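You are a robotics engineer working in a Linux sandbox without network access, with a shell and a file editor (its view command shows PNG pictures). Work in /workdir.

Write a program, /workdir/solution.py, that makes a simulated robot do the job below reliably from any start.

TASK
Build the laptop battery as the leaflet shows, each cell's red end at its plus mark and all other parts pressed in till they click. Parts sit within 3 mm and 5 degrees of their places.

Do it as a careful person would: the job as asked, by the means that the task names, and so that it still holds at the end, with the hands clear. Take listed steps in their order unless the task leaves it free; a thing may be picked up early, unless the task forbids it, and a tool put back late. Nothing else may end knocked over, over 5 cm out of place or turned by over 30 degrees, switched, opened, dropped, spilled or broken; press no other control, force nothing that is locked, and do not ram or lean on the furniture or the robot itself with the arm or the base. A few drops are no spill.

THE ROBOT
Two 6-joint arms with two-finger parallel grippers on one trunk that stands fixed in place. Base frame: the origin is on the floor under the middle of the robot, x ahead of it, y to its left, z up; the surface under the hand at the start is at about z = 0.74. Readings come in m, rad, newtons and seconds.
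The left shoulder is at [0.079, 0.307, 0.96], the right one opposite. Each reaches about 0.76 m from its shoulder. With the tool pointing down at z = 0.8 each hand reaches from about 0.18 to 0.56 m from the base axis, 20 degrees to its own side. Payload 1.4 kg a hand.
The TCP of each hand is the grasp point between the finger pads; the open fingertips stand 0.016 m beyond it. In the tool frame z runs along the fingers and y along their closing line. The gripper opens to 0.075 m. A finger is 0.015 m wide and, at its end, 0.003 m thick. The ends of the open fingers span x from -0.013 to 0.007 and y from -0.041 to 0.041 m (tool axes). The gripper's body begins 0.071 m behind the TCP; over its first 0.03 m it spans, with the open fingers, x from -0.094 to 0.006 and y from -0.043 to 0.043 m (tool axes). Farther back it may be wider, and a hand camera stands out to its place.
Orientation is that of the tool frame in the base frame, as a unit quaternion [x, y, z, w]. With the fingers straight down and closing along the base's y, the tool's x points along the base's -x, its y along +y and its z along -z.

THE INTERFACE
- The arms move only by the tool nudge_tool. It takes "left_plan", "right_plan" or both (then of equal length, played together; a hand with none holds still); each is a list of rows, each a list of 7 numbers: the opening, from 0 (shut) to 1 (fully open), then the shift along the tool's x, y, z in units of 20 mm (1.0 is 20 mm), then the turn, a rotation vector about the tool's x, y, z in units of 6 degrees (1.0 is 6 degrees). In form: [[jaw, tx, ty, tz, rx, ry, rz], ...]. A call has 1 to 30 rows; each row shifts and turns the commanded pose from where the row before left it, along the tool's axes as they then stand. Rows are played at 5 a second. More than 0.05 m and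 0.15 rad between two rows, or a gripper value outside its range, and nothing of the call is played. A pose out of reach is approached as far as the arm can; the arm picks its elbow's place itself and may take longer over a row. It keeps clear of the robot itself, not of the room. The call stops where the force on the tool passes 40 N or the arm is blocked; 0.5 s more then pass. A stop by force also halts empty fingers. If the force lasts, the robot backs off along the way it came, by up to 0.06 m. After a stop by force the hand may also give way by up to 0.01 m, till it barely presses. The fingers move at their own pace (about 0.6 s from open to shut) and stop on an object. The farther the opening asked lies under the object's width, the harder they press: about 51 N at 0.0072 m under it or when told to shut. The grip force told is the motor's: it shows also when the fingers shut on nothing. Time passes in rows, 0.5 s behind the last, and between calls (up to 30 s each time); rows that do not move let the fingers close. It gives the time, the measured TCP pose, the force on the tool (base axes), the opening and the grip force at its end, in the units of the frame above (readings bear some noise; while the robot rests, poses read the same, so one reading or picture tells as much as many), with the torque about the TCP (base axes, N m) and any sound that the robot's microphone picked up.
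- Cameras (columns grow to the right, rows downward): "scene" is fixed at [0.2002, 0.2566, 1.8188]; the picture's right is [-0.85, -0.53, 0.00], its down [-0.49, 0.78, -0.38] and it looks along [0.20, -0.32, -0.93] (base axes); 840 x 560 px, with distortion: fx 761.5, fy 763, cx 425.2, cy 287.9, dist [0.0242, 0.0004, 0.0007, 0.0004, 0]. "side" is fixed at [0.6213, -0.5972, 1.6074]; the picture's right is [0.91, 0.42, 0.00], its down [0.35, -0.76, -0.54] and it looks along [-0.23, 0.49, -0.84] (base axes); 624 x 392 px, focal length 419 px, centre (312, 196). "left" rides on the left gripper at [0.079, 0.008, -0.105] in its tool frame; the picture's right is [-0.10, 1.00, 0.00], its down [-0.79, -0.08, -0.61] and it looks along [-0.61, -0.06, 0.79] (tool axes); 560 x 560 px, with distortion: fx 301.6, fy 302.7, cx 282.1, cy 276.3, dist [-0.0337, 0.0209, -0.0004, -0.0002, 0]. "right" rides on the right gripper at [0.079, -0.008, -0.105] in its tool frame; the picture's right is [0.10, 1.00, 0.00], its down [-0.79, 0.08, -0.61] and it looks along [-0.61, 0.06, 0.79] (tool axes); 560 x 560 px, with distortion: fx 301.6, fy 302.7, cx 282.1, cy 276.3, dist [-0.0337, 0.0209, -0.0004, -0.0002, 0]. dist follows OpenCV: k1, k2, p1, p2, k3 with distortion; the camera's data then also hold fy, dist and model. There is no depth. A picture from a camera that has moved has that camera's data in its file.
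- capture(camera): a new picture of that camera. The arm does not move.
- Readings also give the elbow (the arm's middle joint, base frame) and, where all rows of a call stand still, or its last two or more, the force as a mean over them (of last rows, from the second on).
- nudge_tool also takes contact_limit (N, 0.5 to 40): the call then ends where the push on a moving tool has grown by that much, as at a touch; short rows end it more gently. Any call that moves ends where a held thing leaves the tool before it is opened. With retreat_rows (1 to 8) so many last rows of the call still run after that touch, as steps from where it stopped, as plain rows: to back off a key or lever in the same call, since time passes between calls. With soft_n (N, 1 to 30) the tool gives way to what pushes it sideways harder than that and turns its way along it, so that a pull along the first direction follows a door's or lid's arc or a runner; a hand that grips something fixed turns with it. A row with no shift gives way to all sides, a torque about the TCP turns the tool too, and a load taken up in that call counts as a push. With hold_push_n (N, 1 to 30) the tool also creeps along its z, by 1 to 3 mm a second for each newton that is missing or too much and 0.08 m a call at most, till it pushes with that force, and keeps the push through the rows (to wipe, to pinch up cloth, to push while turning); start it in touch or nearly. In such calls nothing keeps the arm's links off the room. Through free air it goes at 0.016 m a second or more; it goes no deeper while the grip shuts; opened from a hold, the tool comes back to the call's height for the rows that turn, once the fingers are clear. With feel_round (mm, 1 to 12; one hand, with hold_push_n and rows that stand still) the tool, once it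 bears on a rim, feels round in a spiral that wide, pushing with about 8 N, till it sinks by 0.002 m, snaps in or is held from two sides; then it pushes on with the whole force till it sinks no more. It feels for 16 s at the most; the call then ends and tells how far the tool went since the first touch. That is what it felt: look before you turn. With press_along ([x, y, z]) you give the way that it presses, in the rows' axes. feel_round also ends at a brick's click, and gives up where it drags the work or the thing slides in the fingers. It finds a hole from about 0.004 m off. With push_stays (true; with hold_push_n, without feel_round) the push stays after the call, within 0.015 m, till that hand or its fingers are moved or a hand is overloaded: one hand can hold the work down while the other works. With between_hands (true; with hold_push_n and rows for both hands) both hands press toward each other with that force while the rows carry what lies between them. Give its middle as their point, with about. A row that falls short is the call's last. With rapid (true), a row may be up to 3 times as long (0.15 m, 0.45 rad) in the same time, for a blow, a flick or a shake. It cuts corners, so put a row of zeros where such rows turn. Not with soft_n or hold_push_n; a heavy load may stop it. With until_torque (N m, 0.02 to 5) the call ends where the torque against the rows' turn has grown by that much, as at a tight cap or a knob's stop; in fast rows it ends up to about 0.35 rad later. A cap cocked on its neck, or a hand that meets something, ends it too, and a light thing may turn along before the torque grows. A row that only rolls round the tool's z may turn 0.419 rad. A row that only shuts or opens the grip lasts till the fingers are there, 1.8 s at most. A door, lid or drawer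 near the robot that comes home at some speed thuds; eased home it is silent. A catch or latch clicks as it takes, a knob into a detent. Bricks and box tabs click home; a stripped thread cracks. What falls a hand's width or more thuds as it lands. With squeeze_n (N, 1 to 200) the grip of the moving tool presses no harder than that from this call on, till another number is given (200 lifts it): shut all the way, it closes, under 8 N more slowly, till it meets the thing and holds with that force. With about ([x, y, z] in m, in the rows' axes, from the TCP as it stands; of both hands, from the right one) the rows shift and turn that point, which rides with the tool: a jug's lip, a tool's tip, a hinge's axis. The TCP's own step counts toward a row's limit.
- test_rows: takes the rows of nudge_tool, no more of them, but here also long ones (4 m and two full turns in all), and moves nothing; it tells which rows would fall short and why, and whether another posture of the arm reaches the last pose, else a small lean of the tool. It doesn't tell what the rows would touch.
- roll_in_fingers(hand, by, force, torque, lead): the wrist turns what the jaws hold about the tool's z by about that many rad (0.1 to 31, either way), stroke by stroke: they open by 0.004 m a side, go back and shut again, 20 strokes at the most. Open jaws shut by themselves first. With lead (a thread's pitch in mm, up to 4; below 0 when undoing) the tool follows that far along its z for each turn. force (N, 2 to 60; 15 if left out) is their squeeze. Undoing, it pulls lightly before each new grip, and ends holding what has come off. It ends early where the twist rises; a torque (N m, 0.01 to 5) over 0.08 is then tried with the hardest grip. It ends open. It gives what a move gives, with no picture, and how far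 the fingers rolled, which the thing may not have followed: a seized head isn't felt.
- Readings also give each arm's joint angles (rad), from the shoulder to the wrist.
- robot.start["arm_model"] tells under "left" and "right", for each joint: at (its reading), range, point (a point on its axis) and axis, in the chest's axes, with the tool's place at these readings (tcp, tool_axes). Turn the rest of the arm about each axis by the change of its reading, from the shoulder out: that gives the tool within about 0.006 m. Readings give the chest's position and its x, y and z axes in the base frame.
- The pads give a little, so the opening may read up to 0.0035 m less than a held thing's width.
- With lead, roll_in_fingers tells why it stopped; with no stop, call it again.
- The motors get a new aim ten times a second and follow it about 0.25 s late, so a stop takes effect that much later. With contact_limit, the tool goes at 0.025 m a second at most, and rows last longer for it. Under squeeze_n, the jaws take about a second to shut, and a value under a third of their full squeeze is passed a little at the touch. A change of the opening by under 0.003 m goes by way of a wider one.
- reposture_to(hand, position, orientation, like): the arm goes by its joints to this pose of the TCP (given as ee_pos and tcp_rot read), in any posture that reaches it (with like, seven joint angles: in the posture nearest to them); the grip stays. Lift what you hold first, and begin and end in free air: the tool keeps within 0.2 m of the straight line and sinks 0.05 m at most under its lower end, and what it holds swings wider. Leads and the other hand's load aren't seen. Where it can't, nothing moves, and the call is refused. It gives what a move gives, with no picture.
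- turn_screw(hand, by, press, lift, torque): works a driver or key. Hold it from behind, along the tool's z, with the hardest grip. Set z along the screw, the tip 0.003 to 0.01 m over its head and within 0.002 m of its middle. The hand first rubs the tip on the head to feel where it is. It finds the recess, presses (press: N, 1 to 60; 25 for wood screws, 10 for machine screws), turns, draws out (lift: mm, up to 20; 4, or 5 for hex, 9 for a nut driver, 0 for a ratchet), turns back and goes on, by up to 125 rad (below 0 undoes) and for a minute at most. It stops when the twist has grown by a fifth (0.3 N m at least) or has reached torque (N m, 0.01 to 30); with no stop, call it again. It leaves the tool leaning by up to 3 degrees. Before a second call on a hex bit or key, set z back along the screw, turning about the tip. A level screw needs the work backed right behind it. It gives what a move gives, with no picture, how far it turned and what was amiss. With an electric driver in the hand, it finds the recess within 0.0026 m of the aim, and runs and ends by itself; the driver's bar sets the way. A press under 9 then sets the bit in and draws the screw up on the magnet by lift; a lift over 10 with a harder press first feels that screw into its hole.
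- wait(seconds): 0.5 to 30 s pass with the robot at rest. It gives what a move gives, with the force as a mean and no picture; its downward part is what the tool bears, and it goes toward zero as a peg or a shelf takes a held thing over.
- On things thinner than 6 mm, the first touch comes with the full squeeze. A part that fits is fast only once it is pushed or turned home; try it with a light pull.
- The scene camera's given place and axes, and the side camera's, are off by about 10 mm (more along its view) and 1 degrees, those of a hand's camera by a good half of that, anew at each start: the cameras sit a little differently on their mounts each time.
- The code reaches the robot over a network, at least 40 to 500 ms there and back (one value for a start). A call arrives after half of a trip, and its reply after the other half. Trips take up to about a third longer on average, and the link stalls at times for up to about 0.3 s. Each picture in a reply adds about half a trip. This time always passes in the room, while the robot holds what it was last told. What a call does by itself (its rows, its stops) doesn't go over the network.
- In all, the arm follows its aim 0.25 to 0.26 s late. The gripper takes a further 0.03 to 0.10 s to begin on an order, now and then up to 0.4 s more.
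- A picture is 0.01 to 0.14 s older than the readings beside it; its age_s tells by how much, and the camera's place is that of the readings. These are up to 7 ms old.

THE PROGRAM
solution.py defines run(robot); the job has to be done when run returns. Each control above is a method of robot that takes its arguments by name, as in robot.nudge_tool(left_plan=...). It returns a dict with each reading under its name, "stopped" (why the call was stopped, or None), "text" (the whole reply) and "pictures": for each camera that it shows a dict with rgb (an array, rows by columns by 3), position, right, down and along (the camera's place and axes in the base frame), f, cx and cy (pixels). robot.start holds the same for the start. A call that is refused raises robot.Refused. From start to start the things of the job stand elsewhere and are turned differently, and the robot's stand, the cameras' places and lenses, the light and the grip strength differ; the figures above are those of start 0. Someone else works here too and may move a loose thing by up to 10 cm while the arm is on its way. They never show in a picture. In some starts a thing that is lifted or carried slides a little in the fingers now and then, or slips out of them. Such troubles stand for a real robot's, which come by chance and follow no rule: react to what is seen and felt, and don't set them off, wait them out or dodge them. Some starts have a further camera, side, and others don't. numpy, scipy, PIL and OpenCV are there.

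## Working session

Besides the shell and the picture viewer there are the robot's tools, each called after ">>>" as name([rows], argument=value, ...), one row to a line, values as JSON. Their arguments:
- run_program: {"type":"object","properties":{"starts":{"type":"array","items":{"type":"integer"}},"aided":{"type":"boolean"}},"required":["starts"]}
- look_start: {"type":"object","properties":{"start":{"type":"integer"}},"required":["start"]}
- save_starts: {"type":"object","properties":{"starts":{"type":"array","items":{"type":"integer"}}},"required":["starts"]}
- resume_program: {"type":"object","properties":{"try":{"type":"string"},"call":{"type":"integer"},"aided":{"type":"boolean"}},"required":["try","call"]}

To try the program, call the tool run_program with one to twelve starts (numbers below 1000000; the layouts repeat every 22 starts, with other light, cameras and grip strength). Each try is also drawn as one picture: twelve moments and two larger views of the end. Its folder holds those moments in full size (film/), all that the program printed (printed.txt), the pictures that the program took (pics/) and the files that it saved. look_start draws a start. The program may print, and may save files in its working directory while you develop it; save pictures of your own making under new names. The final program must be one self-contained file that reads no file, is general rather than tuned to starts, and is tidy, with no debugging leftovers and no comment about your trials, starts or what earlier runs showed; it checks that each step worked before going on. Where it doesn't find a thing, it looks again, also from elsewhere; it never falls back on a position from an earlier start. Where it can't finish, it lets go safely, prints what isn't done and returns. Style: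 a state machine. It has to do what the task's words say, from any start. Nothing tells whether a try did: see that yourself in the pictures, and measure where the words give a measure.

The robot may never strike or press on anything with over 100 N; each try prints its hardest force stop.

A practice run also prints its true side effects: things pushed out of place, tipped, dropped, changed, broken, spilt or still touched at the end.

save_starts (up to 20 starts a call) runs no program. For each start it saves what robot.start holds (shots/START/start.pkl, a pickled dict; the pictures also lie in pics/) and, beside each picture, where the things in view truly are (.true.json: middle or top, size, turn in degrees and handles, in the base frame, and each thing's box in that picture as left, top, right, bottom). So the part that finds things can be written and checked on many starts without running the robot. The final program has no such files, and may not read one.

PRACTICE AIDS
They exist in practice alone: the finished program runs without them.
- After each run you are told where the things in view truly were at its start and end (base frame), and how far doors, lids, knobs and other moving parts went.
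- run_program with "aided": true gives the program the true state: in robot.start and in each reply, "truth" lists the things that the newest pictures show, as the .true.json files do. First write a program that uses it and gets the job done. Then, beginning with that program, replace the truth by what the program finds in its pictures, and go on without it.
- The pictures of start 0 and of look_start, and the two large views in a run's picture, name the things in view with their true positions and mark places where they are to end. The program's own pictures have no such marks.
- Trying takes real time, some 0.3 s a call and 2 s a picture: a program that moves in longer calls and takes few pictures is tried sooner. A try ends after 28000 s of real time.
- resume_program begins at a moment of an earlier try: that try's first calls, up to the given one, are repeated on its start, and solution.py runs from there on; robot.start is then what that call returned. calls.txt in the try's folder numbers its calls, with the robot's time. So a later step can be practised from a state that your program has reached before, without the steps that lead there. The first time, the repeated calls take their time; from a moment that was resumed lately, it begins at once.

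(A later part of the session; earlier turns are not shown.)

```bash
cd /workdir && cat src/e_parts.py src/k_plan.py src/f_table.py
```

```text
# ---------------------------------------------------------------- the kit

def tray_solids():
    """The tray. Origin: between the cell rows on its floor; x toward the channel, plus marks toward -y."""
    solids = [("tray", -22.75, 32.8, -135, 135, -3.65, -0.05),
              ("rim", -22.75, -20.5, -112.1, 112.1, 0, 8.15), ("rim", 30.5, 32.8, -112.1, 112.1, 0, 8.15),
              ("rim", 20.5, 22.6, -109.85, 109.85, 0, 8.15)]
    for y in (-71, 0, 71):
        solids += [("rim", -1.36, 1.36, y - 32.3, y + 32.3, 0, 8.05)]
        for x in (-11, 11):
            solids += [("plus", x - 6.25, x + 6.25, y - 22.4, y - 18.8, -0.05, 0),
                       ("plus", x - 1.8, x + 1.8, y - 26.85, y - 14.35, -0.05, 0),
                       ("minus", x - 1.8, x + 1.8, y + 15.55, y + 25.65, -0.05, 0)]
    return solids + [("rim", -20.5, 30.5, s * 109.85, s * 112.1, 0, 8.15) for s in (-1, 1)]


def jig_solids():
    """The jig, in the frame of a tray that lies midway between its stops."""
    solids = [("jig", -33.55, 43.55, -145.9, 145.9, -4.0, -3.65),
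              ("jig", -29.3, -25.2, -60.8, 60.8, -3.65, 0.6), ("jig", 35.2, 39.3, -60.8, 60.8, -3.65, 0.6)]
    return solids + [("jig", -7.5, 17.5, s * 137.25, s * 141.7, -3.65, 0.6) for s in (-1, 1)]


def block_shape(size, colour, marks=None):
    """A block about its middle, less its rounded edges; marks: colour, count, pitch, length, width on top, height."""
    x, y, z = (np.array(size) - 0.7) / 2
    solids = [(colour, -x, x, -y, y, -z, z)]
    if marks:
        ink, count, pitch, length, width, height = marks
        for at in (np.arange(count) - (count - 1) / 2) * pitch:
            solids += [(ink, at - length / 2, at + length / 2, -y - 0.2, y + 0.2, -height / 2, height / 2)]
            if width:
                solids += [(ink, at - length / 2, at + length / 2, -width / 2, width / 2, z + 0.1, z + 0.2)]
    return Shape(solids, spacing=1.0)


def cell_shape():
    """A cell about its middle, its red end toward +x."""
    return Shape([("green", -32.2, 23.6, -9, 9, -9, 9), ("red", 23.6, 32.2, -9.1, 9.1, -9.1, 9.1)], round_=True)


def lid_shape():
    """The lid about the middle of its height; its windows lie on the side of +y."""
    top, skirt = 7.25, -4.4
    solids = [("lid", -112.2, 112.2, -27.8, 27.8, skirt, top), ("label", -54.8, 54.8, -20.8, 9.3, top, top + 0.05),
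              ("hole", -12.5, 24.7, 17.7, 24.2, top, top + 0.05), ("hole", 40.0, 63.4, 18.7, 23.2, top, top + 0.05)]
    for s in (-1, 1):
        solids += [("lid", s * 112.2, s * 114.3, -9.8, 9.8, -top, -0.3)]
        solids += [("lid", s * 69.4, s * 89.3, u * 27.8, u * 29.8, -top, -0.3) for u in (-1, 1)]
    return Shape(solids, spacing=2.0)


class Kind:
    """A sort of part. Its frame: origin in the middle, x along its length, z up when it is fitted.

    In mm: lift is how far over its underside the fingertips grip it, rim how far over its seat it may catch,
    drop how far over its seat it is let go, and slack how far the fingers then open. Pale parts resemble the racks."""

    def __init__(self, name, size, shape, lift=9.5, rim=8.15, drop=1.5, slack=6.0, pale=False):
        self.name, self.size, self.directed = name, np.array(size) * MM, isinstance(shape, Shape)
        self.shape = shape if self.directed else block_shape(size, *shape)
        self.lift, self.rim, self.drop, self.slack, self.pale = lift * MM, rim * MM, drop * MM, slack * MM, pale
        self.long = self.size[:2].argmax()
        self.rests = [rot(np.eye(3)[self.long] * turn * DEGREE) for turn in ((0,) if self.directed else (0, 90, -90))]


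class Seat:
    """A part's place in the tray (mm, degrees), the ways in which it may go in, and what each costs."""

    def __init__(self, kind, x, y, yaw, floor=0.0):
        self.kind, self.pose = kind, pose(rot_z(yaw * DEGREE), np.array([x, y, floor]) * MM + UP * kind.size[2] / 2)
        flip, roll = choices((0, 180)[:2 - kind.directed], (0, -7, 7, -14, 14) if kind is CELL else (0, -3, 3))
        self.ways = self.pose @ pose(Rotation.from_euler("ZX", np.c_[flip, roll], degrees=True).as_matrix())
        self.costs = abs(roll) * (0.6 if kind is CELL else 5.0)
        if kind is LID:
            self.ways[:, 0, 3] += 1.2 * MM

    def distance(self, other):
        """The gap between two seats' parts."""
        reach = sum(abs(seat.pose[:2, :3]) @ seat.kind.size / 2 for seat in (self, other))
        return (abs(self.pose - other.pose)[:2, 3] - reach).max()


TRAY, JIG = Shape(tray_solids(), spacing=2.0), Shape(jig_solids(), spacing=2.0)
TRAY_IN_JIG = Shape(tray_solids() + jig_solids(), spacing=2.0)
PLATE = Kind("contact plate", (40, 5, 18), ("orange", ("steel", 1, 0, 33.5, 0, 9)))
BOARD = Kind("protection board", (80, 7, 16), ("board", ("chip", 4, 17.25, 10.8, 4.8, 5.6)))
CONNECTOR = Kind("connector block", (38, 7, 18), ("white", ("gold", 8, 4.4, 1.3, 4.5, 6)), pale=True)
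GAUGE = Kind("charge gauge", (26, 7, 17), ("blue", ("lamp", 5, 4.6, 2.2, 4.9, 6)))
SENSOR = Kind("heat sensor", (16, 7, 17), ("yellow", ("chip", 1, 0, 4.8, 4.8, 5.6)))
CELL = Kind("cell", (65, 18, 18), cell_shape(), lift=6, rim=17, drop=19)
LID = Kind("lid", (224.4, 55.6, 14.5), lid_shape(), lift=3, rim=9, drop=11, slack=12)
TAB = Kind("locking tab", (14, 30, 16), ("red",), rim=4.5, drop=0)
PAD = Kind("grey pad", (20, 11.2, 8), ("grey",), lift=4, rim=3.5, drop=0, pale=True)

LEAFLET = ([Seat(PLATE, 0, y, 0) for y in (-106.5, -35.5, 35.5, 106.5)]
           + [Seat(kind, 26.5, y, 90) for kind, y in ((BOARD, 63.7), (CONNECTOR, -5.95), (GAUGE, -51.6), (SENSOR, -89.4))]
           + [Seat(CELL, x, y, -90) for y in (-71, 0, 71) for x in (11, -11)]
           + [Seat(LID, 5, 0, -90, floor=6.7)]
           + [Seat(TAB, 5, y, 90) for y in (-125, 125)]
           + [Seat(PAD, -0.75, y, 90, floor=22.3) for y in (-91.2, 91.2)])


# ---------------------------------------------------------------- planning (costs are in points; 30 is a detour)

DETOUR = 30.0


def finger_points(opening):
    """Points on the fingers (tool frame), for one opening or a stack of them."""
    z, share, side, outer = choices(np.array([16, 12, 6, -1, -10, -22, -38, -50, -62]) * MM, np.linspace(0, 1, 4), (-1, 1), (0, 1))
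    thick, back = finger_section(z)
    y = side * (np.asarray(opening)[..., None] / 2 + outer * thick)
    return np.stack(np.broadcast_arrays(back + share * (FINGER_FRONT - back), y, z), -1)


def fingertip(R):
    """The lowest point of the shut fingertips (tool frame), for one orientation or a stack of them."""
    x = 1.5 * MM - 5.4 * MM * np.clip(R[..., 2, 0] / 0.2, -1, 1)
    return np.stack([x, 0 * x, 0 * x + TIP], -1)


def bulk_points():
    """Points on the gripper's body and its camera (tool frame)."""
    slabs = [choices(np.linspace(-0.094, 0.006, 6), np.linspace(-half, half, count), [z])
             for half, count, z in ((0.045, 5, -0.071), (0.08, 8, -0.1), (0.05, 4, -0.16))]
    slabs += [choices([x], (-0.03, 0.0, 0.03), [z]) for x, z in ((0.062, -0.118), (0.079, -0.105), (0.094, -0.094), (0.108, -0.115))]
    return np.vstack([np.stack(slab, -1) for slab in slabs])


BULK = bulk_points()


def backed(T, distance):
    """Tool poses, drawn back along the fingers."""
    return shifted(T, -distance * T[..., :3, 2])


def reach_cost(arm, poses, others):
    room = np.minimum(arm.room(poses), arm.room(others))
    return np.where(room > 0.03, 60 * np.maximum(0.2 - room, 0), np.inf)


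def table_cost(poses):
    """The cost of the gripper's body coming near the table."""
    lowest = placed(poses, BULK)[..., 2].min(-1) - TABLE_Z
    return np.maximum(0.012 - lowest, 0) * 500 + np.maximum(0.002 - lowest, 0) * 6000


class Surroundings:
    """What the hand may run into: the table's maps, the jig and posed shapes."""

    def __init__(self, table, bodies):
        self.table, self.bodies = table, bodies

    def crowding(self, P, margin, radius=0.0):
        """The cost of sets of balls (the last axis but one) coming within the margin of the bodies."""
        cost, low, high = np.zeros(P.shape[:-2]), P.reshape(-1, 3).min(0), P.reshape(-1, 3).max(0)
        near = P[..., 2] < TABLE_Z + 0.04 + margin + radius
        for shape, T in self.bodies:
            corners = apply(T, shape.corners)
            if (corners.max(0) > low - margin - radius).all() and (corners.min(0) < high + margin + radius).all():
                beyond = abs(apply(inv(T), P[near]) - (shape.least + shape.most) / 2) - shape.size / 2
                if shape.round:
                    beyond[:, 1:] = np.hypot(*(beyond[:, 1:] + shape.size[1:] / 2).T)[:, None] - shape.size[1] / 2
                away = np.full(near.shape, np.inf)
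                away[near] = beyond.max(1) - radius
                away = away.min(-1)
                cost += 8 * np.clip(1 - away / margin, 0, 1) + 12 * np.clip(-away / MM, 0, 5)
        return cost

    def cost(self, poses, points, margin):
        """The cost of the hand, with these further points, standing at each of the poses."""
        fingers, body = placed(poses, points), placed(poses, BULK)
        P = np.concatenate([fingers, body], -2)
        near_beam = np.maximum(0.02 - beam_gap(fingers), 0)
        height, cost = P[..., 2] - TABLE_Z, table_cost(poses) + 400 * near_beam + 20000 * np.maximum(near_beam - 0.014, 0)
        for heights, weight in ((self.table.heights, 1000), (self.table.near_heights, 300)):
            top = self.table.at(heights, P)
            cost += weight * np.clip(np.where(top > 0, top + 0.005 - height, 0).max(-1), 0, 0.04)
        return cost + self.crowding(fingers, margin) + self.crowding(body, 3 * MM, 7 * MM)


class Part:
    """A loose part; whether it may not stand level, and whether it may be something else."""

    def __init__(self, kind, T, askew=False, doubtful=False):
        self.kind, self.pose, self.askew, self.doubtful = kind, T, askew, doubtful


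class Grips:
    """The ways to grip a part: the tool's pose in the part's frame before (pick) and after (hold) the fingers shut.

    Some let a toppled part be stood up; by the others it can only be moved as it lies."""

    def __init__(self, kind, P):
        rows, upright, height = [], P[2, 2] > 0.9, abs(P[2, :3]) @ kind.size
        level = np.argsort(abs(P[2, :3]))[:2]
        for axis, run in zip(level, kind.size[level[::-1]]):
            if kind.size[axis] < 0.07:
                skews = np.array([0, -5, 5, -10, 10, -18, 18, -25, 25][:9 if run > kind.size[axis] else 3])
                alongs = np.array([0, -0.5, 0.5, -1, 1]) * (run / 2 - 0.012) if run > 0.035 else [0] if upright else [-run / 6, run / 6]
                rows.append(np.stack(choices([axis], [run], (0, 180), np.arange(-54, 55, 6), alongs, skews, (0, -5, 5), (12, 6)), 1))
        axis, run, flip, pitch, along, skew, lean, slack = np.vstack(rows).T
        axis = axis.astype(int)
        self.width = kind.size[axis]
        self.opening = np.minimum(self.width / np.cos(skew * DEGREE) + 0.025 * abs(np.tan(skew * DEGREE)) + slack * MM, FULL_OPENING)
        heading = np.degrees(np.arctan2(P[1, axis], P[0, axis])) - 90 + flip
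        self.fit_to_seat = upright & (axis == 1) & (abs(pitch) <= 30) & (abs(skew) <= 10) & (abs(along) < 0.06)
        lift = np.where(self.fit_to_seat, kind.lift, min(kind.lift, height / 4))

        def tool(skew, lean):
            R = pointing(heading + skew, pitch, lean)
            lowest = placed(pose(R), finger_points(self.opening)[:, :16])[..., 2].min(1)
            place = P[:3, 3] - R @ [1 * MM, 0, 13 * MM] + along[:, None] * pointing(heading)[..., 0]
            place[:, 2] = P[2, 3] - height / 2 + lift - lowest
            return inv(P) @ pose(R, place)

        self.pick, self.hold = tool(skew, lean), tool(0 * skew, 0 * lean)
        self.cost = (0.25 * abs(pitch) + 0.02 * np.maximum(abs(pitch) - 30, 0) ** 2 + abs(skew) * (0.3 + 6 * run) + 0.8 * abs(lean)
                     + 40 * abs(along) / run + 1.2 * np.maximum(12 - (self.opening - self.width) / MM, 0) + 5 * (axis != 1))
        standing = shifted(self.hold, UP * (TABLE_Z + kind.size[2] / 2))
        tips = placed(standing, finger_points(self.width)[:, :16])[..., 2].min(1) - TABLE_Z
        erecting = np.where(axis == kind.long, table_cost(standing) + 5000 * np.maximum(MM - tips, 0), np.inf)
        self.stands = upright | (erecting < DETOUR)
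        self.cost += 0 if upright else np.where(self.stands, erecting, 2 * DETOUR)


def seating_costs(arm, seat, tray, holds, around=None):
    """For each hold and each way into the seat, what it costs; with around, the neighbours count too."""
    kind = seat.kind
    poses = shifted(tray @ seat.ways @ holds[:, None], UP * kind.drop)
    cost = seat.costs + reach_cost(arm, poses, shifted(poses, UP * (kind.rim + 0.02)))
    cost += 0.3 * np.degrees(np.arccos(np.clip(-holds[:, None, 2, 2], -1, 1)))
    return cost + (around.cost(poses, finger_points(kind.size[1] + kind.slack), 1.5 * MM) if around else 0)


class Pick:
    """The cheapest way for an arm to take a part to a seat, at once (direct) or by way of a free spot.

    Grips like those at the tool poses in failures cost more."""

    def __init__(self, arm, part, seat, tray, around, failures, bound):
        self.arm, self.part, self.cost = arm, part, bound
        grips = Grips(part.kind, part.pose)
        poses = part.pose @ grips.pick
        own = grips.cost + reach_cost(arm, poses, backed(poses, 0.05))
        for T in failures:
            own += 12 * np.exp(-((poses[:, :3, :3] - T[:3, :3]) ** 2).sum((1, 2)) / 0.3 - (gap(T, part.pose)[0] / 0.08) ** 2)
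        least = np.full(len(own), DETOUR)
        k = grips.fit_to_seat & (own < bound)
        least[k] = np.minimum(seating_costs(arm, seat, tray, grips.hold[k]).min(1), DETOUR)
        for k in np.array_split(np.argsort(own + least), len(least) // 120):
            if (own + least)[k[0]] >= self.cost:
                break
            seating = np.where(least[k] < DETOUR, seating_costs(arm, seat, tray, grips.hold[k], around).min(1), np.inf)
            risk = around.cost(poses[k], finger_points(grips.opening[k]), 4 * MM)
            cost = own[k] + np.where(part.doubtful & (risk > 20), np.inf, risk) + np.minimum(seating, DETOUR)
            if cost.min() < self.cost:
                best, self.cost, self.direct = k[cost.argmin()], cost.min(), seating[cost.argmin()] < DETOUR
                self.grip, self.opening, self.width = grips.pick[best], grips.opening[best], grips.width[best]
                self.rest = np.eye(3) if grips.stands[best] else part.pose[:3, :3]


def free_spot(pick, hold, seat, arms, tray, around):
    """Where to put a held part so that one of the arms can take it to its seat, or stand it up, from there."""
    arm, kind, table = pick.arm, seat.kind, around.table
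    x, y, yaw = choices(np.arange(-0.18, 0.2, 0.02), np.arange(-0.24, 0.25, 0.04), np.arange(0, 360, 30))
    spots = tray @ pose(Rotation.from_euler("z", yaw[:, None], degrees=True).as_matrix() @ pick.rest, np.c_[x, y, 0 * x])
    spots[:, 2, 3] = TABLE_Z + abs(pick.rest[2]) @ kind.size / 2
    body = np.stack(choices(*(np.linspace(-size / 2, size / 2, 2 + int(size / 0.012)) for size in kind.size)), -1)
    bare = table.mat & ~table.grown(table.racks | table.jig, 0.02) & ~table.grown(table.clutter, 0.012)
    cost = reach_cost(arm, spots @ hold, shifted(spots @ hold, UP * 0.03)) + 20 * np.hypot(x, y) + 60 * np.maximum(0.3 - spots[:, 0, 3], 0)
    k = np.isfinite(cost) & table.at(bare, placed(spots, body)).all(1)
    if not k.any():
        return None
    spots, cost = spots[k], cost[k] + 3 * around.crowding(placed(spots[k], body), 0.03)
    grips, onward, next_grips = Grips(kind, pose(pick.rest, UP * TABLE_Z)), np.full(len(spots), 3 * DETOUR), 0 * spots + hold
    upright = pick.rest[2, 2] > 0.9
    k = np.nonzero((grips.fit_to_seat if upright else grips.stands) & (abs(grips.pick - grips.hold).max((1, 2)) < 1e-6))[0]
    for other in arms if len(k) else ():
        after = grips.cost[k] + 4 * (other is not arm) + (seating_costs(other, seat, tray, grips.hold[k], around).min(1) if upright else 0)
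        for grip, price in zip(grips.pick[k][np.argsort(after)[:24]], np.sort(after)):
            price = price + reach_cost(other, spots @ grip, backed(spots @ grip, 0.05))
            next_grips[price < onward], onward = grip, np.minimum(onward, price)
    k = np.argsort(cost + onward)[:400]
    cost = cost[k] + onward[k] + sum(around.cost(spots[k] @ T, finger_points(pick.width + 0.012), 6 * MM) for T in (hold, next_grips[k]))
    return spots[k[cost.argmin()]]


def covered(parts, places, margin):
    """Which places on the table lie under one of the parts, or within the margin of it."""
    hits = [(abs((places - part.pose[:2, 3]) @ part.pose[:2, :3]) < part.kind.size / 2 + margin).all(-1) for part in parts]
    return np.any(hits, 0) if hits else np.zeros(places.shape[:-1], bool)


class Table:
    """Maps of what stays put: the mat, the low racks on it, and how high other things may stand."""

    CELL, RACK = 4 * MM, 4 * MM

    def __init__(self, views, jig):
        self.grid = area_grid(self.CELL)
        self.in_jig = apply(inv(jig), np.dstack([self.grid, 0 * self.grid[..., 0]]))[..., :2]
        colours = [likeness(cv2.blur(view.tone, (3, 3)), COLOURS["mat"], 0.1) for view in views]
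        bare = self.opened(mosaic(views, colours, self.grid, TABLE_Z) > 0.25, 0.03)
        label = cv2.connectedComponents(np.uint8(self.grown(bare, 0.05)))[1]
        extent = self.in_jig[bare & (label == np.bincount(label[bare]).argmax())]
        self.mat = ((self.in_jig >= extent.min(0)) & (self.in_jig <= extent.max(0))).all(2)
        self.jig = (abs(self.in_jig - (0.005, 0)) < (0.041, 0.148)).all(2)
        self.beyond = self.in_jig[..., 0] < extent[:, 0].min() - 0.025
        self.grounds = []
        for view in views:
            pixels = np.stack(np.meshgrid(np.arange(2, view.width, 4), np.arange(2, view.height, 4)), -1)
            floor = apply(inv(jig), view.on_plane(pixels, TABLE_Z))[..., 0] < extent[:, 0].min() - 0.015
            self.grounds.append(plain_ground(view) | cv2.resize(np.uint8(floor), (view.width, view.height)))
        self.bulky = self.jig | self.grown(self.opened(self.blocked(views, 0.0), 0.04), 0.004)
        pale = [np.float32((colour < 0.25) & (view.tone.min(2) > 9.5)) for view, colour in zip(views, colours)]
        pale = mosaic(views, pale, self.grid, TABLE_Z) > 0.5
        self.racks = self.opened(~self.grown(~self.grown(pale & self.mat & ~self.jig, 0.012), 0.012), 0.036)
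        self.clutter, self.heights, self.near_heights = self.bulky, np.zeros(self.mat.shape), np.zeros(self.mat.shape)

    def disc(self, radius):
        return cv2.getStructuringElement(cv2.MORPH_ELLIPSE, (2 * round(radius / self.CELL) + 1,) * 2)

    def grown(self, image, radius):
        return cv2.dilate(np.float32(image), self.disc(radius)).astype(image.dtype)

    def opened(self, mask, width):
        return cv2.morphologyEx(np.uint8(mask), cv2.MORPH_OPEN, self.disc(width / 2)) > 0

    def at(self, image, P):
        index = np.round((np.asarray(P)[..., :2] - self.grid[0, 0]) / self.CELL).astype(int)
        return image[np.clip(index[..., 0], 0, image.shape[0] - 1), np.clip(index[..., 1], 0, image.shape[1] - 1)]

    def blocked(self, views, height):
        """Where no view sees through to plain ground at that height."""
        free, seen = False, False
        for view, ground in zip(views, self.grounds):
            top, ok = from_above(view, self.grid, TABLE_Z + height, ground)
            free, seen = free | ok & (top > 0), seen | ok
        return seen & ~free

    def carve(self, views, bodies):
        """Work out the heights of all things but these bodies."""
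        for view, ground in zip(views, self.grounds):
            for shape, T in bodies:
                corners = apply(T, shape.corners + np.sign(shape.corners - shape.corners.mean(0)) * 5 * MM)
                if (apply(inv(view.T), corners)[:, 2] > 0.05).all():
                    cv2.fillConvexPoly(ground, cv2.convexHull(np.int32(view.project(corners))), 1)
        self.clutter = self.blocked(views, 0.0)
        solid = self.opened(self.clutter & ~self.mat, 0.01)
        self.racks &= ~self.opened(self.clutter, 0.036)
        for height in np.arange(0.005, 0.16, 0.01):
            solid &= self.blocked(views, height)
            self.heights[solid] = height + 0.005
        self.heights, self.near_heights = self.grown(self.heights, 0.006), self.grown(self.heights, 0.018)
        self.grounds = None

    def resting(self, kind, T):
        """T, at the height at which a part lies there."""
        along = apply(T, np.linspace(-0.4, 0.4, 5)[:, None] * [kind.size[0], 0, 0])
        raised = 0 if kind is LID else self.RACK * min(1.0, self.at(self.racks, along).mean() / 0.7)
        return pose(T[:3, :3], (*T[:2, 3], TABLE_Z + raised + abs(T[2, :3]) @ kind.size / 2))
```

```bash
cd /workdir && cat t29.py && export OMP_NUM_THREADS=1 && ls runs | tail -20 && python t29.py 035_start8 | head -20; cat wrap.py
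```

```text
"t29.py runprefix: notable reply texts"
import sys,glob,pickle,re
for d in sorted(glob.glob('/workdir/runs/%s*/'%sys.argv[1])):
    f=open(d+'rec.pkl','rb'); n=-1; out=[]; last=None
    while True:
        try: name,kw,r=pickle.load(f)
        except Exception: break
        n+=1
        if last and name!='reposture_to': out.append(last)
        last=None
        for l in r.get('text','').split('\n'):
            if 'out of reach' in l: last='%d %s %s'%(n,l[0],re.sub(r'the arm would meet the ','',l[l.index('(row'):])[:60])
    print(d.split('/')[-2],out[:14])
029_start3
030_start3
031_start3
032_start3
033_start0
033_start1
033_start2
033_start4
033_start5
033_start6
034_start6
035_start10
035_start11
035_start12
035_start13
035_start14
035_start7
035_start8
035_start9
036_start0
035_start8 ["517 l (row 1: robot's body; short by 0.008 m and 0.017 rad)"]
exec(open('/workdir/dev.py').read())
import os,traceback
STOP=eval(open('/workdir/opts.txt').read())
class Stop(Exception): pass
class P(pickle.Pickler):
    def persistent_id(s,o):
        if isinstance(o,Rec): return 'robot'
        if isinstance(o,Kind): return ('k',ALLK.index(o))
        if isinstance(o,Seat): return ('s',LEAFLET.index(o))
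class U(pickle.Unpickler):
    def persistent_load(s,i): return s.robot if i=='robot' else ALLK[i[1]] if i[0]=='k' else LEAFLET[i[1]]
def loadjob(path,robot=None):
    import gzip
    u=U(gzip.open(path,'rb')); u.robot=robot; job=u.load()
    if not hasattr(job,'ear'):
        job.ear=Ear(); job.ear.snaps=sum(x.kind is not CELL for x in job.fitted); job.pops=0; job.table.clutter=job.table.mat&False
        for a in job.arms: a.ear=job.ear; a.kin.straight=a.kin.low[2]-0.12; a.kin.low[2]+=0.07
        for p in job.loose:
            if p.kind is TAB: p.pose=p.pose@pose(rot_z(np.pi/2))
    for p in job.loose: p.doubtful=getattr(p,'doubtful',False)
    if job.pick and not hasattr(job.pick,'rest'): job.pick.rest=np.eye(3)
    if STOP.get('table'):
        job.table,loose=pickle.load(open(STOP['table'],'rb')); job.loose=[Part(ALLK[k],T) for k,T in loose if ALLK[k] in [x.kind for x in job.seats]]
    return job
def run(robot):
    import gzip
    robot=Rec(robot); log=open('log.txt','w'); t0=time.time(); S=type('S',(),{})(); S.view=None; S.heard=0; os.makedirs('o',exist_ok=True); os.makedirs('j',exist_ok=True)
    state='survey'
    if STOP.get('resume'):
        run_,n=STOP['resume']; f=glob.glob('/workdir/runs/%s*/j/%04d_*.pkl'%(run_,n))[-1]; job=loadjob(f,robot); state=f.split('/')[-1][5:-4]; robot.n=n
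    else: job=Job(robot)
    def fmt(w):
        if isinstance(w,np.ndarray): return '['+' '.join('%.*f'%(1 if abs(w).max()>1.2 else 3,x) for x in w.ravel())+']'
        return '%.3g'%w if isinstance(w,(float,np.floating)) else str(w)
    def say(*words,view=None,shown=None,goal=None,job=None,pick=0,views=None,trouble=None,J=job):
        if isinstance(trouble,ValueError): traceback.print_exc(file=log); print('VALUEERROR')
        words=list(words); A=J.arm
        if view is not None:
            S.view=view
            if J.table is None: return
            words.append('pic%d'%robot.n)
            if STOP.get('truth') and J.seats:
                k=J.seats[0].kind; c=A.pose[:2,3]
                words+=[(t['centre'],t['yaw'],t['tilt']) for t in robot.last.get('truth',[]) if k.name.split()[-1] in t['name'] and np.linalg.norm(np.array(t['centre'][:2])-c)<0.05]
        if shown is not None:
            im=overlay(S.view,shown+J.bodies(J.pick and J.pick.part),2); cv2.imwrite('o/%04d.jpg'%robot.n,im[100:900,160:960,::-1],[1,85])
        if goal is not None and J.hold is not None: words+=[mmdeg(inv(goal)@J.held_pose()),'F',A.force]
        if job is not None:
            words+=['call',robot.n,'real%.0f cpu%.0f'%(time.time()-t0,time.process_time()),len(J.fitted),J.seats[0].kind.name if J.seats else '']
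            if words[1] in ('choose','carry','set_down','search','check','press','insert','grip'):
                with gzip.open('j/%04d_%s.pkl'%(robot.n,words[1]),'wb',1) as f: P(f).dump(J)
            if len(J.fitted)>=STOP.get('n',99) or time.time()-t0>STOP.get('time',1e9): raise Stop
        if pick:
            T=pick.part.pose@pick.grip; z=T[:3,2]; words+=[pick.arm.hand,pick.cost,'direct' if pick.direct else 'STAGED',pick.part.pose[:3,3],'yaw %.0f'%np.degrees(yaw_of(pick.part.pose)),'tilt %.0f'%np.degrees(np.arccos(min(1,-z[2]))),'toolyaw %.0f'%(np.degrees(np.arctan2(T[1,1],T[0,1]))-90),'open %.1f w %.1f'%(pick.opening*1e3,pick.width*1e3),'along %.0f'%(apply(pick.grip,[.001,0,.013])[0]*1e3)]
        if views is not None:
            vs=[]
            for v in views:
                import copy; v=copy.copy(v); v.tone=v.tone.astype(np.float16); vs.append(v)
            if STOP.get('views'): pickle.dump(dict(views=vs,jig=J.jig.pose),open('survey.pkl','wb'))
        if robot.sounds: words+=['HEARD']+robot.sounds; robot.sounds=[]
        print(*map(fmt,words),file=log,flush=True)
    prog.say=say
    todo=list(STOP.get('drop',[])); real=Job.carry
    def carry(self):
        name=self.seats[0].kind.name[:4]
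        if name not in todo: return real(self)
        todo.remove(name); A=self.arm
        if STOP.get('over'): self.travel(shifted(self.tray.pose@self.seats[0].pose@self.hold,UP*0.03))
        else: A.line(shifted(A.pose,-0.015*UP)@pose(rot([0.6,0,0])))
        A.set_opening(0.045); self.rise(0.03); A.set_opening(0); raise Jolt('SABOTAGE')
    Job.carry=carry
    try: job.run(getattr(job,state))
    except Stop: print('dev stop')
    except Exception: traceback.print_exc(file=log); print(traceback.format_exc()[-300:])
    print('fitted',len(job.fitted),'calls',robot.n,'real %.0f'%(time.time()-t0))
```

```bash
cd /workdir && cat src/f_see.py | sed -n 1,232p
```

```text
# ---------------------------------------------------------------- finding things

TABLE_Z = 0.74
TRAY_FLOOR = 9.4 * MM
AREA = (0.10, 0.86, -0.62, 0.62)


def area_grid(cell):
    xs, ys = np.arange(AREA[0], AREA[1], cell), np.arange(AREA[2], AREA[3], cell)
    return np.stack(np.meshgrid(xs, ys, indexing="ij"), -1)


def from_above(view, grid, z, image=None):
    """The picture laid on the level z, and where it shows that level."""
    C = apply(inv(view.T), np.concatenate([grid, np.full(grid.shape[:-1] + (1,), z)], -1))
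    uv = view.pixels(C).astype(np.float32)
    ok = (C[..., 2] > 0.03) & (abs(C[..., :2]).max(-1) < 1.1 * C[..., 2]) & view.clear(uv)
    return cv2.remap(view.tone if image is None else image, uv[..., 0], uv[..., 1], cv2.INTER_LINEAR), ok


def find_tray(view, tilt):
    """The tray's likeliest pose in a picture whose camera may be tilted by some degrees; the share of edges that match."""
    cell, z = 2.5 * MM, TABLE_Z + TRAY_FLOOR
    grid = area_grid(cell)
    top, ok = from_above(view, grid, z, cv2.GaussianBlur(view.tone, (0, 0), 0.8))
    top[~ok] = np.sqrt(COLOURS["mat"])
    span = np.arange(-62, 63) * cell
    eye = np.array([0.0, 0.0, 5.0])
    spots = np.stack(np.meshgrid(span, span, [0.0], indexing="ij"), -1).reshape(-1, 3)
    depth, solid, _ = TRAY_IN_JIG.cast(eye, spots - eye)
    drawn = np.sqrt(np.where(np.isfinite(depth)[:, None], TRAY_IN_JIG.colours[solid], COLOURS["mat"])).astype(np.float32)
    drawn = cv2.GaussianBlur(drawn.reshape(125, 125, 3), (0, 0), 0.8)
    inner = (abs(spots - (0.005, 0, 0)) <= (0.046, 0.154, 1)).all(1).reshape(125, 125).astype(np.float32)

    def contrast(image):
        return image - cv2.GaussianBlur(image, (0, 0), 5)

    top, drawn = contrast(top), contrast(drawn) * inner[..., None]
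    energy, scored = (top ** 2).sum(2), []
    for degrees in range(0, 180, 4):
        turn = cv2.getRotationMatrix2D((62, 62), degrees, 1)
        pattern, window = cv2.warpAffine(drawn, turn, (125, 125)), cv2.warpAffine(inner, turn, (125, 125))
        score = cv2.matchTemplate(top, pattern, cv2.TM_CCORR) / np.sqrt(cv2.matchTemplate(energy, window, cv2.TM_CCORR) + 500)
        i, j = np.unravel_index(score.argmax(), score.shape)
        scored.append((score[i, j], degrees, grid[i + 62, j + 62]))
    peaks, fits = [], []
    for _, degrees, at in sorted(scored, key=lambda s: -s[0]):
        if len(peaks) < 3 and all(np.linalg.norm(at - other) > 0.03 for other in peaks):
            peaks.append(at)
            for flip in (0, math.pi):
                R = rot_z(math.radians(degrees) + flip)
                T = pose(R, np.r_[at, z] + (R[:, 0] * -0.01 if flip else 0))
                for reaches in ([8, 6], [6, 3, 2]):
                    T = fit_motion(view, [(TRAY_IN_JIG, T)], [], T, doubt(8, 8, 8, tilt, tilt, 3), reaches)[0] @ T
                share = fit_motion(view, [(TRAY_IN_JIG, T)], [], T, doubt(1, 1, 1, 0.2, 0.2, 0.2), [2])[1]
                fits.append((share * min(1.0, 1.5 * view.clear(view.project(apply(T, TRAY.points))).mean()), T))
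    share, T = max(fits, key=lambda f: f[0])
    return T, share


def colour_balance(view, jig):
    """The factors that bring the mat round the jig to its usual colour."""
    x, y = choices(np.arange(-0.065, 0.08, 0.005), np.arange(-0.17, 0.171, 0.005))
    ring = np.c_[x, y, 0 * x - TRAY_FLOOR][abs(x - 0.005) > 0.05]
    uv = view.project(apply(jig, ring))
    u, v = np.round(uv[view.clear(uv)]).astype(int).T
    return COLOURS["mat"] / (np.median(view.tone[v, u], 0) ** 2 - 4) if len(u) > 30 else np.full(3, np.nan)


def likeness(tone, colour, leeway=0.2):
    """How well tones go with a colour in light that may be stronger or weaker, from 0 to 1."""
    ratio = np.log((tone * tone + 10) / (np.asarray(colour, np.float32) + 14))
    bright = ratio.mean(-1)
    return np.exp(-0.5 * (((ratio - bright[..., None]) ** 2).sum(-1) / leeway ** 2 + (bright / 0.35) ** 2))


def plain_ground(view):
    """The pixels that show the mat or the bare table beside it."""
    if view.plain is None:
        soft = cv2.GaussianBlur(view.tone, (0, 0), 1.3)
        slope = np.linalg.norm(np.dstack([cv2.Sobel(soft, -1, 1, 0), cv2.Sobel(soft, -1, 0, 1)]), axis=2) / 8
        smooth = cv2.erode(np.uint8((slope < 0.2) & ~view.hidden), np.ones((3, 3), np.uint8))
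        _, label, stats, _ = cv2.connectedComponentsWithStats(smooth, connectivity=4)
        mat = likeness(soft, COLOURS["mat"], 0.1) > 0.25
        beside = cv2.dilate(cv2.erode(np.uint8(mat), np.ones((7, 7), np.uint8)), np.ones((25, 25), np.uint8)) > 0
        ground = np.zeros(label.shape, np.uint8)
        for k in np.nonzero(stats[1:, cv2.CC_STAT_AREA] > 400)[0] + 1:
            patch = label == k
            colour = np.median(view.tone[patch], 0) ** 2
            pale, warm = colour.min() > 0.65 * colour.max() and colour.mean() > 130, colour[0] > 1.08 * colour[2]
            if mat[patch].mean() > 0.5 or pale and ((beside & patch).sum() > 60 or warm) and patch.sum() > 1000:
                ground[patch] = 1
        view.plain = cv2.dilate(ground, np.ones((7, 7), np.uint8))
    return view.plain


def vantage_worth(view, P):
    """How steeply and from how near a view looks at points."""
    ray = view.T[:3, 3] - P
    return ray[..., 2] ** 6 / (ray * ray).sum(-1) ** 4


def mosaic(views, images, grid, z):
    """Grey images of the views, laid together on the level z."""
    total, weights, P = 0, 1e-6, np.dstack([grid, np.full(grid.shape[:2], z)])
    for view, image in zip(views, images):
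        top, ok = from_above(view, grid, z, image)
        weight = ok * vantage_worth(view, P)
        total, weights = total + top * weight, weights + weight
    return (total / weights).astype(np.float32)


def agreement(view, shape, T, others=()):
    """How well a shape at T explains the colours inside its outline, and how sharp that outline is on all sides."""
    uv = view.project(apply(T, shape.corners))
    low, high = uv.min(0) - 6, uv.max(0) + 6
    step = max(1.0, (high - low).max() / 120)
    uv = np.stack(np.meshgrid(*[np.arange(a, b, step) for a, b in zip(low, high)]), -1).astype(np.float32)
    sights = view.sights(uv.reshape(-1, 2))
    depth, face, colour = (a.reshape(uv.shape[:2] + a.shape[1:]) for a in cast(view, [(shape, T)], sights))
    clear = view.clear(uv) & (depth <= cast(view, list(others), sights)[0].reshape(depth.shape))
    body = cv2.GaussianBlur(np.float32(face >= 0), (0, 0), 1.2)
    shown, rim = clear & (face >= 0), clear & (abs(body - 0.5) < 0.2)
    if min(shown.sum(), rim.sum()) < 10:
        return 0.0

    def tones(at):
        return cv2.remap(view.tone, *at.astype(np.float32).T[:, :, None], cv2.INTER_LINEAR)[:, 0]

    outward = -unit(np.stack(np.gradient(body)[::-1], -1)[rim] + 1e-9)
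    profile = np.array([tones(uv[rim] + k * outward) for k in range(-3, 4)])
    drawn = np.where((face >= 0)[..., None], np.sqrt(colour + 4), np.median(profile[-1], 0)).astype(np.float32)
    drawn, seen = cv2.GaussianBlur(drawn, (0, 0), 0.9 / step)[shown], tones(uv[shown])
    miss = seen - drawn * np.clip((seen * drawn).sum() / (drawn ** 2).sum(), 0.78, 1.18)
    miss = np.linalg.norm(miss - 0.5 * miss.mean(1, keepdims=True), axis=1).mean()
    sharp = np.minimum(np.linalg.norm(profile[3:] - profile[:-3], axis=2).max(0) / 1.2, 1)
    along = unit(np.diff(view.project(apply(T, [(-MM, 0, 0), (MM, 0, 0)])), axis=0)[0])
    sector = np.round(np.angle((outward @ [1, 1j]) / complex(*along)) / (math.pi / 2)) % 4
    closed = sorted(np.median(sharp[sector == k]) if (sector == k).sum() > 2 else 0.7 for k in range(4))
    return float(np.mean(closed[:2]) * closed[0] ** 0.3 * math.exp(-0.5 * (miss / 1.4) ** 2))


def likely_spots(shape, rest, views, count, allowed):
    """Poses on the table at which something of the shape's size and colour stands out."""
    length, width, height = abs(rest) @ shape.size
    cell = max(2 * MM, width / 12)
    grid, images = area_grid(cell), []
    for view in views:
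        image, tone = np.zeros(view.tone.shape[:2], np.float32), view.tone[plain_ground(view) == 0]
        like = np.maximum(*(likeness(tone, shape.colours[0] * shade) for shade in (1, SIDE_SHADE)))
        image[plain_ground(view) == 0] = like * (1 - likeness(tone, COLOURS["mat"], 0.07))
        images.append(image)
    top = mosaic(views, images, grid, TABLE_Z + 0.7 * height)
    span = np.arange(-round(0.6 * length / cell) - 8, round(0.6 * length / cell) + 9) * cell
    yaws, scores = np.arange(0, 180, 180 / max(8, length / 0.004)) * DEGREE, []
    for yaw in yaws:
        local = np.stack(np.meshgrid(span, span, indexing="ij"), -1) @ rot_z(yaw)[:2, :2]
        beyond = abs(local) - (length / 2, max(width / 2, 5 * MM))
        masks = [np.clip(0.5 - beyond.max(2) / cell, 0, 1)]
        masks += [(abs(beyond[..., k] - 10 * MM) < 4 * MM) & (beyond[..., 1 - k] < MM) & (s * local[..., k] > 0)
                  for k in (0, 1) for s in (-1, 1)]
        inside, *sides = (cv2.filter2D(top, -1, mask / mask.sum()) for mask in masks)
        scores.append(inside - 0.6 * np.max(sides, 0) - 0.6 * np.mean(sides, 0))
    scores, spots = np.array(scores).reshape(len(yaws), -1), []
    places = grid.reshape(-1, 2)
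    best = scores.max(0) * allowed(places)
    while len(spots) < count and best.max() > 0.05:
        k = best.argmax()
        R = rot_z(yaws[scores[:, k].argmax()])
        spots.append(pose(R @ rest, (*places[k], TABLE_Z + height / 2)))
        best[(abs((places - places[k]) @ R[:2, :2]) < (0.7 * length, 0.6 * width + 6 * MM)).all(1)] = 0
    return spots


def match_part(view, kind, T, reach, turns):
    """The pose within reach of T, turned by one of some angles, whose drawing is most like the picture."""
    middle = view.project(T[:3, 3])
    pixel = gap(view.T, T)[0] / view.focal[0]
    step = max(1.0, kind.size[0] / 50 / pixel)
    half, slack = int(0.6 * np.linalg.norm(kind.size) / pixel / step) + 2, int(reach / pixel / step) + 1
    span = np.arange(-half - slack, half + slack + 1) * step
    uv = (middle + np.stack(np.meshgrid(span, span), -1)).astype(np.float32)
    seen, ground = (cv2.remap(image, uv[..., 0], uv[..., 1], cv2.INTER_LINEAR) for image in (view.tone, view.ground))
    clear = np.float32(view.clear(uv))
    standing = clear * np.minimum(((seen - ground) ** 2).sum(2), 16)
    layers = clear[..., None] * np.dstack([(seen * seen).sum(2), -2 * seen, clear])
    sights, best = view.sights(uv[slack:-slack, slack:-slack].reshape(-1, 2)), (-np.inf, T)
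    for turn in turns:
        U = pose(rot_z(turn * DEGREE) @ T[:3, :3], T[:3, 3])
        _, face, colour = cast(view, [(kind.shape, U)], sights)
        body = np.float32(face >= 0).reshape(2 * half + 1, -1)
        drawn = cv2.GaussianBlur(np.float32(np.sqrt(colour + 4)).reshape(*body.shape, 3) * body[..., None], (3, 3), 0.8)
        drawn *= (body / (cv2.GaussianBlur(body, (3, 3), 0.8) + 1e-6))[..., None]
        pattern = np.dstack([body, drawn, (drawn * drawn).sum(2)])
        miss = sum(cv2.matchTemplate(layers[..., k], pattern[..., k], cv2.TM_CCORR) for k in range(5))
        score = (cv2.matchTemplate(standing, body, cv2.TM_CCORR) - 0.5 * miss) / max(body.sum(), 1)
        row, column = np.unravel_index(score.argmax(), score.shape)
        if score.max() > best[0]:
            best = score.max(), pose(U[:3, :3], view.on_plane(uv[half + row, half + column], T[2, 3]))
    return best[1]


def fit_part(view, kind, T, others=()):
    """How sure it is that a picture shows a part near T, and its pose."""
    M, share, _ = fit_motion(view, [(kind.shape, T)], list(others), pose(None, T[:3, 3]), doubt(3, 3, 1, 1, 1, 6), [6, 3, 2])
    return share * agreement(view, kind.shape, M @ T, others), M @ T


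def best_views(views, shape, T):
    """The views that show a shape at T well, the best first."""
    showing = [(vantage_worth(view, T[:3, 3]) * view.clear(view.project(apply(T, shape.points[::4]))).mean() ** 6, view)
               for view in views]
    return [view for worth, view in sorted(showing, key=lambda s: -s[0]) if worth > 0.15]


def find_parts(kind, views, count, allowed, rest=np.eye(3)):
    """Where parts of a kind seem to lie, each with how sure that is, the surest first."""
    turns = np.arange(0, 180, 15) if kind.size[0] < 0.035 else np.array([-6, 0, 6])
    turns, rough, found = np.r_[turns, turns + 180] if kind.directed else turns, [], []
    for T in likely_spots(kind.shape, rest, views, count + int(0.5 / kind.size[0]), allowed):
        for view in best_views(views, kind.shape, T)[:2]:
            rough.append((*fit_part(view, kind, match_part(view, kind, T, 8 * MM, turns)), view))
            if rough[-1][0] > 0.5:
                break
    for sure, T, first in sorted(rough, key=lambda fit: -fit[0])[:count + 6]:
        if allowed(T[:2, 3]) and all(gap(T, other)[0] > 12 * MM for _, other in found):
            more = [fit_part(view, kind, match_part(view, kind, T, 5 * MM, [0]))[0]
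                    for view in best_views(views, kind.shape, T)[:4] if view is not first]
            found.append((np.mean(sorted([sure] + more)[-3:]), pose(rot_z(yaw_of(T @ pose(rest.T))) @ rest, T[:3, 3])))
    return sorted(found, key=lambda f: -f[0])
```

```bash
cd /workdir && cat t31.py t32.py; for r in runs/033_start* runs/035_start*; do awk '/^STATE check/{k=$NF} /inspect/{if(k=="cell") print $2,$3,$4,$5,$6,$7,$8; k=""}' $r/log.txt; done | tr -d '[]' | awk '{print $1,$2,$3,$4}' | python -c "
import sys,numpy as np
a=np.array([[float(x) for x in l.split()] for l in sys.stdin]); a=a[(a[:,0]>0.4)&(abs(a[:,3])<3)]; print(len(a),a.mean(0),np.median(a,0),a.std(0))"
```

```text
"t31.py runs: true along offset of cells at release, and outcome"
import sys,glob,pickle,re,numpy as np
for pre in sys.argv[1:]:
  for d in sorted(glob.glob('runs/%s*/'%pre)):
    f=open(d+'rec.pkl','rb'); R=[]; H=[]
    while True:
        try: r=pickle.load(f)[2]; R.append(r.get('truth')); H.append(r.get('heard') or '')
        except Exception: break
    out=[]; prev=''
    for l in open(d+'log.txt'):
        if 'settled' in l: prev=l
        m=re.match(r'STATE release call (\d+) .* cell',l)
        if not m: continue
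        n=int(m[1]); T=R[n]
        if not T: continue
        cells=[(i,t) for i,t in enumerate(T) if 'cell' in t['name'] and t['centre'][2]>0.77]; pl=np.array([t['centre'] for t in T if 'plate' in t['name']])
        if not cells or len(pl)<2: continue
        i,t=cells[0]; c=np.array(t['centre']); off=np.mean([(c[1]-p[1])%0.071-0.0355 for p in pl])*1e3
        after=min((u for u in R[n+4] if 'cell' in u['name']),key=lambda u:np.hypot(*(np.array(u['centre'])-c)[:2]))
        out.append('%+.1f z%.0f>%.0f%s%s'%(off,c[2]*1e3-758,after['centre'][2]*1e3-758,' HANG' if after['centre'][2]>0.761 else '',' pop'*''.join(H[n-2:n+5]).count('pop')))
    if out: print(d[5:-1],' | '.join(out))
"t32.py runs: held part estimate vs truth in tool axes (true - believed)"
exec(open('wrap.py').read())
import collections
out=collections.defaultdict(list)
for pre in sys.argv[1:]:
  for d in sorted(glob.glob('runs/%s*/'%pre)):
    f=open(d+'rec.pkl','rb'); R=[]
    while True:
        try: R.append(pickle.load(f)[2].get('truth'))
        except Exception: break
    for f in sorted(glob.glob(d+'j/*_insert.pkl')):
        n=int(f.split('/')[-1][:4]); job=loadjob(f); kind=job.seats[0].kind
        if not R[n] or not job.fitted or kind in(LID,PAD): continue
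        held=[t for t in R[n] if kind.name.split()[-1] in t['name'] and t['centre'][2]>0.772]
        refs=[]
        P=inv(job.tray.pose)@job.held_pose()
        if not held: continue
        c=np.array(held[0]['centre'])
        for s in job.fitted:
            if s.kind is CELL: continue
            for t in R[n]:
                e=c-t['centre']-(P[:3,3]-s.pose[:3,3])
                if s.kind.name.split()[-1] in t['name'] and np.linalg.norm(e)<0.008: refs.append(e)
        if not refs: continue
        e=np.mean(refs,0)*1e3; T=inv(job.tray.pose)@job.arm.pose; x=unit(T[:2,0]); y=unit(T[:2,1])
        out[kind.name].append([e[:2]@x,e[:2]@y*SIDES[job.arm.hand],e[2],e[0],e[1],np.degrees(np.arcsin(T[2,0]))])
for k,v in out.items():
    v=np.array(v); print('%-17s n%3d'%(k,len(v)),'toolx, tooly*side, z, trayx, trayy, pitch mean',v.mean(0).round(2),'sd',v.std(0).round(2))
v=np.array(out['cell']); s=np.sign(v[:,0]*v[:,4]+1e-9)
A=np.c_[np.ones(len(v)),s,s*v[:,5]/30,s*(v[:,2]-1)]; c=np.linalg.lstsq(A,v[:,4],rcond=None)[0]; print(c,(v[:,4]-A@c).std())
38 [ 0.52821053 -0.63052632 -0.09344737 -1.27778947] [ 0.546 -0.65  -0.1   -1.25 ] [0.07088729 0.89244474 0.39474273 0.92077862]
```

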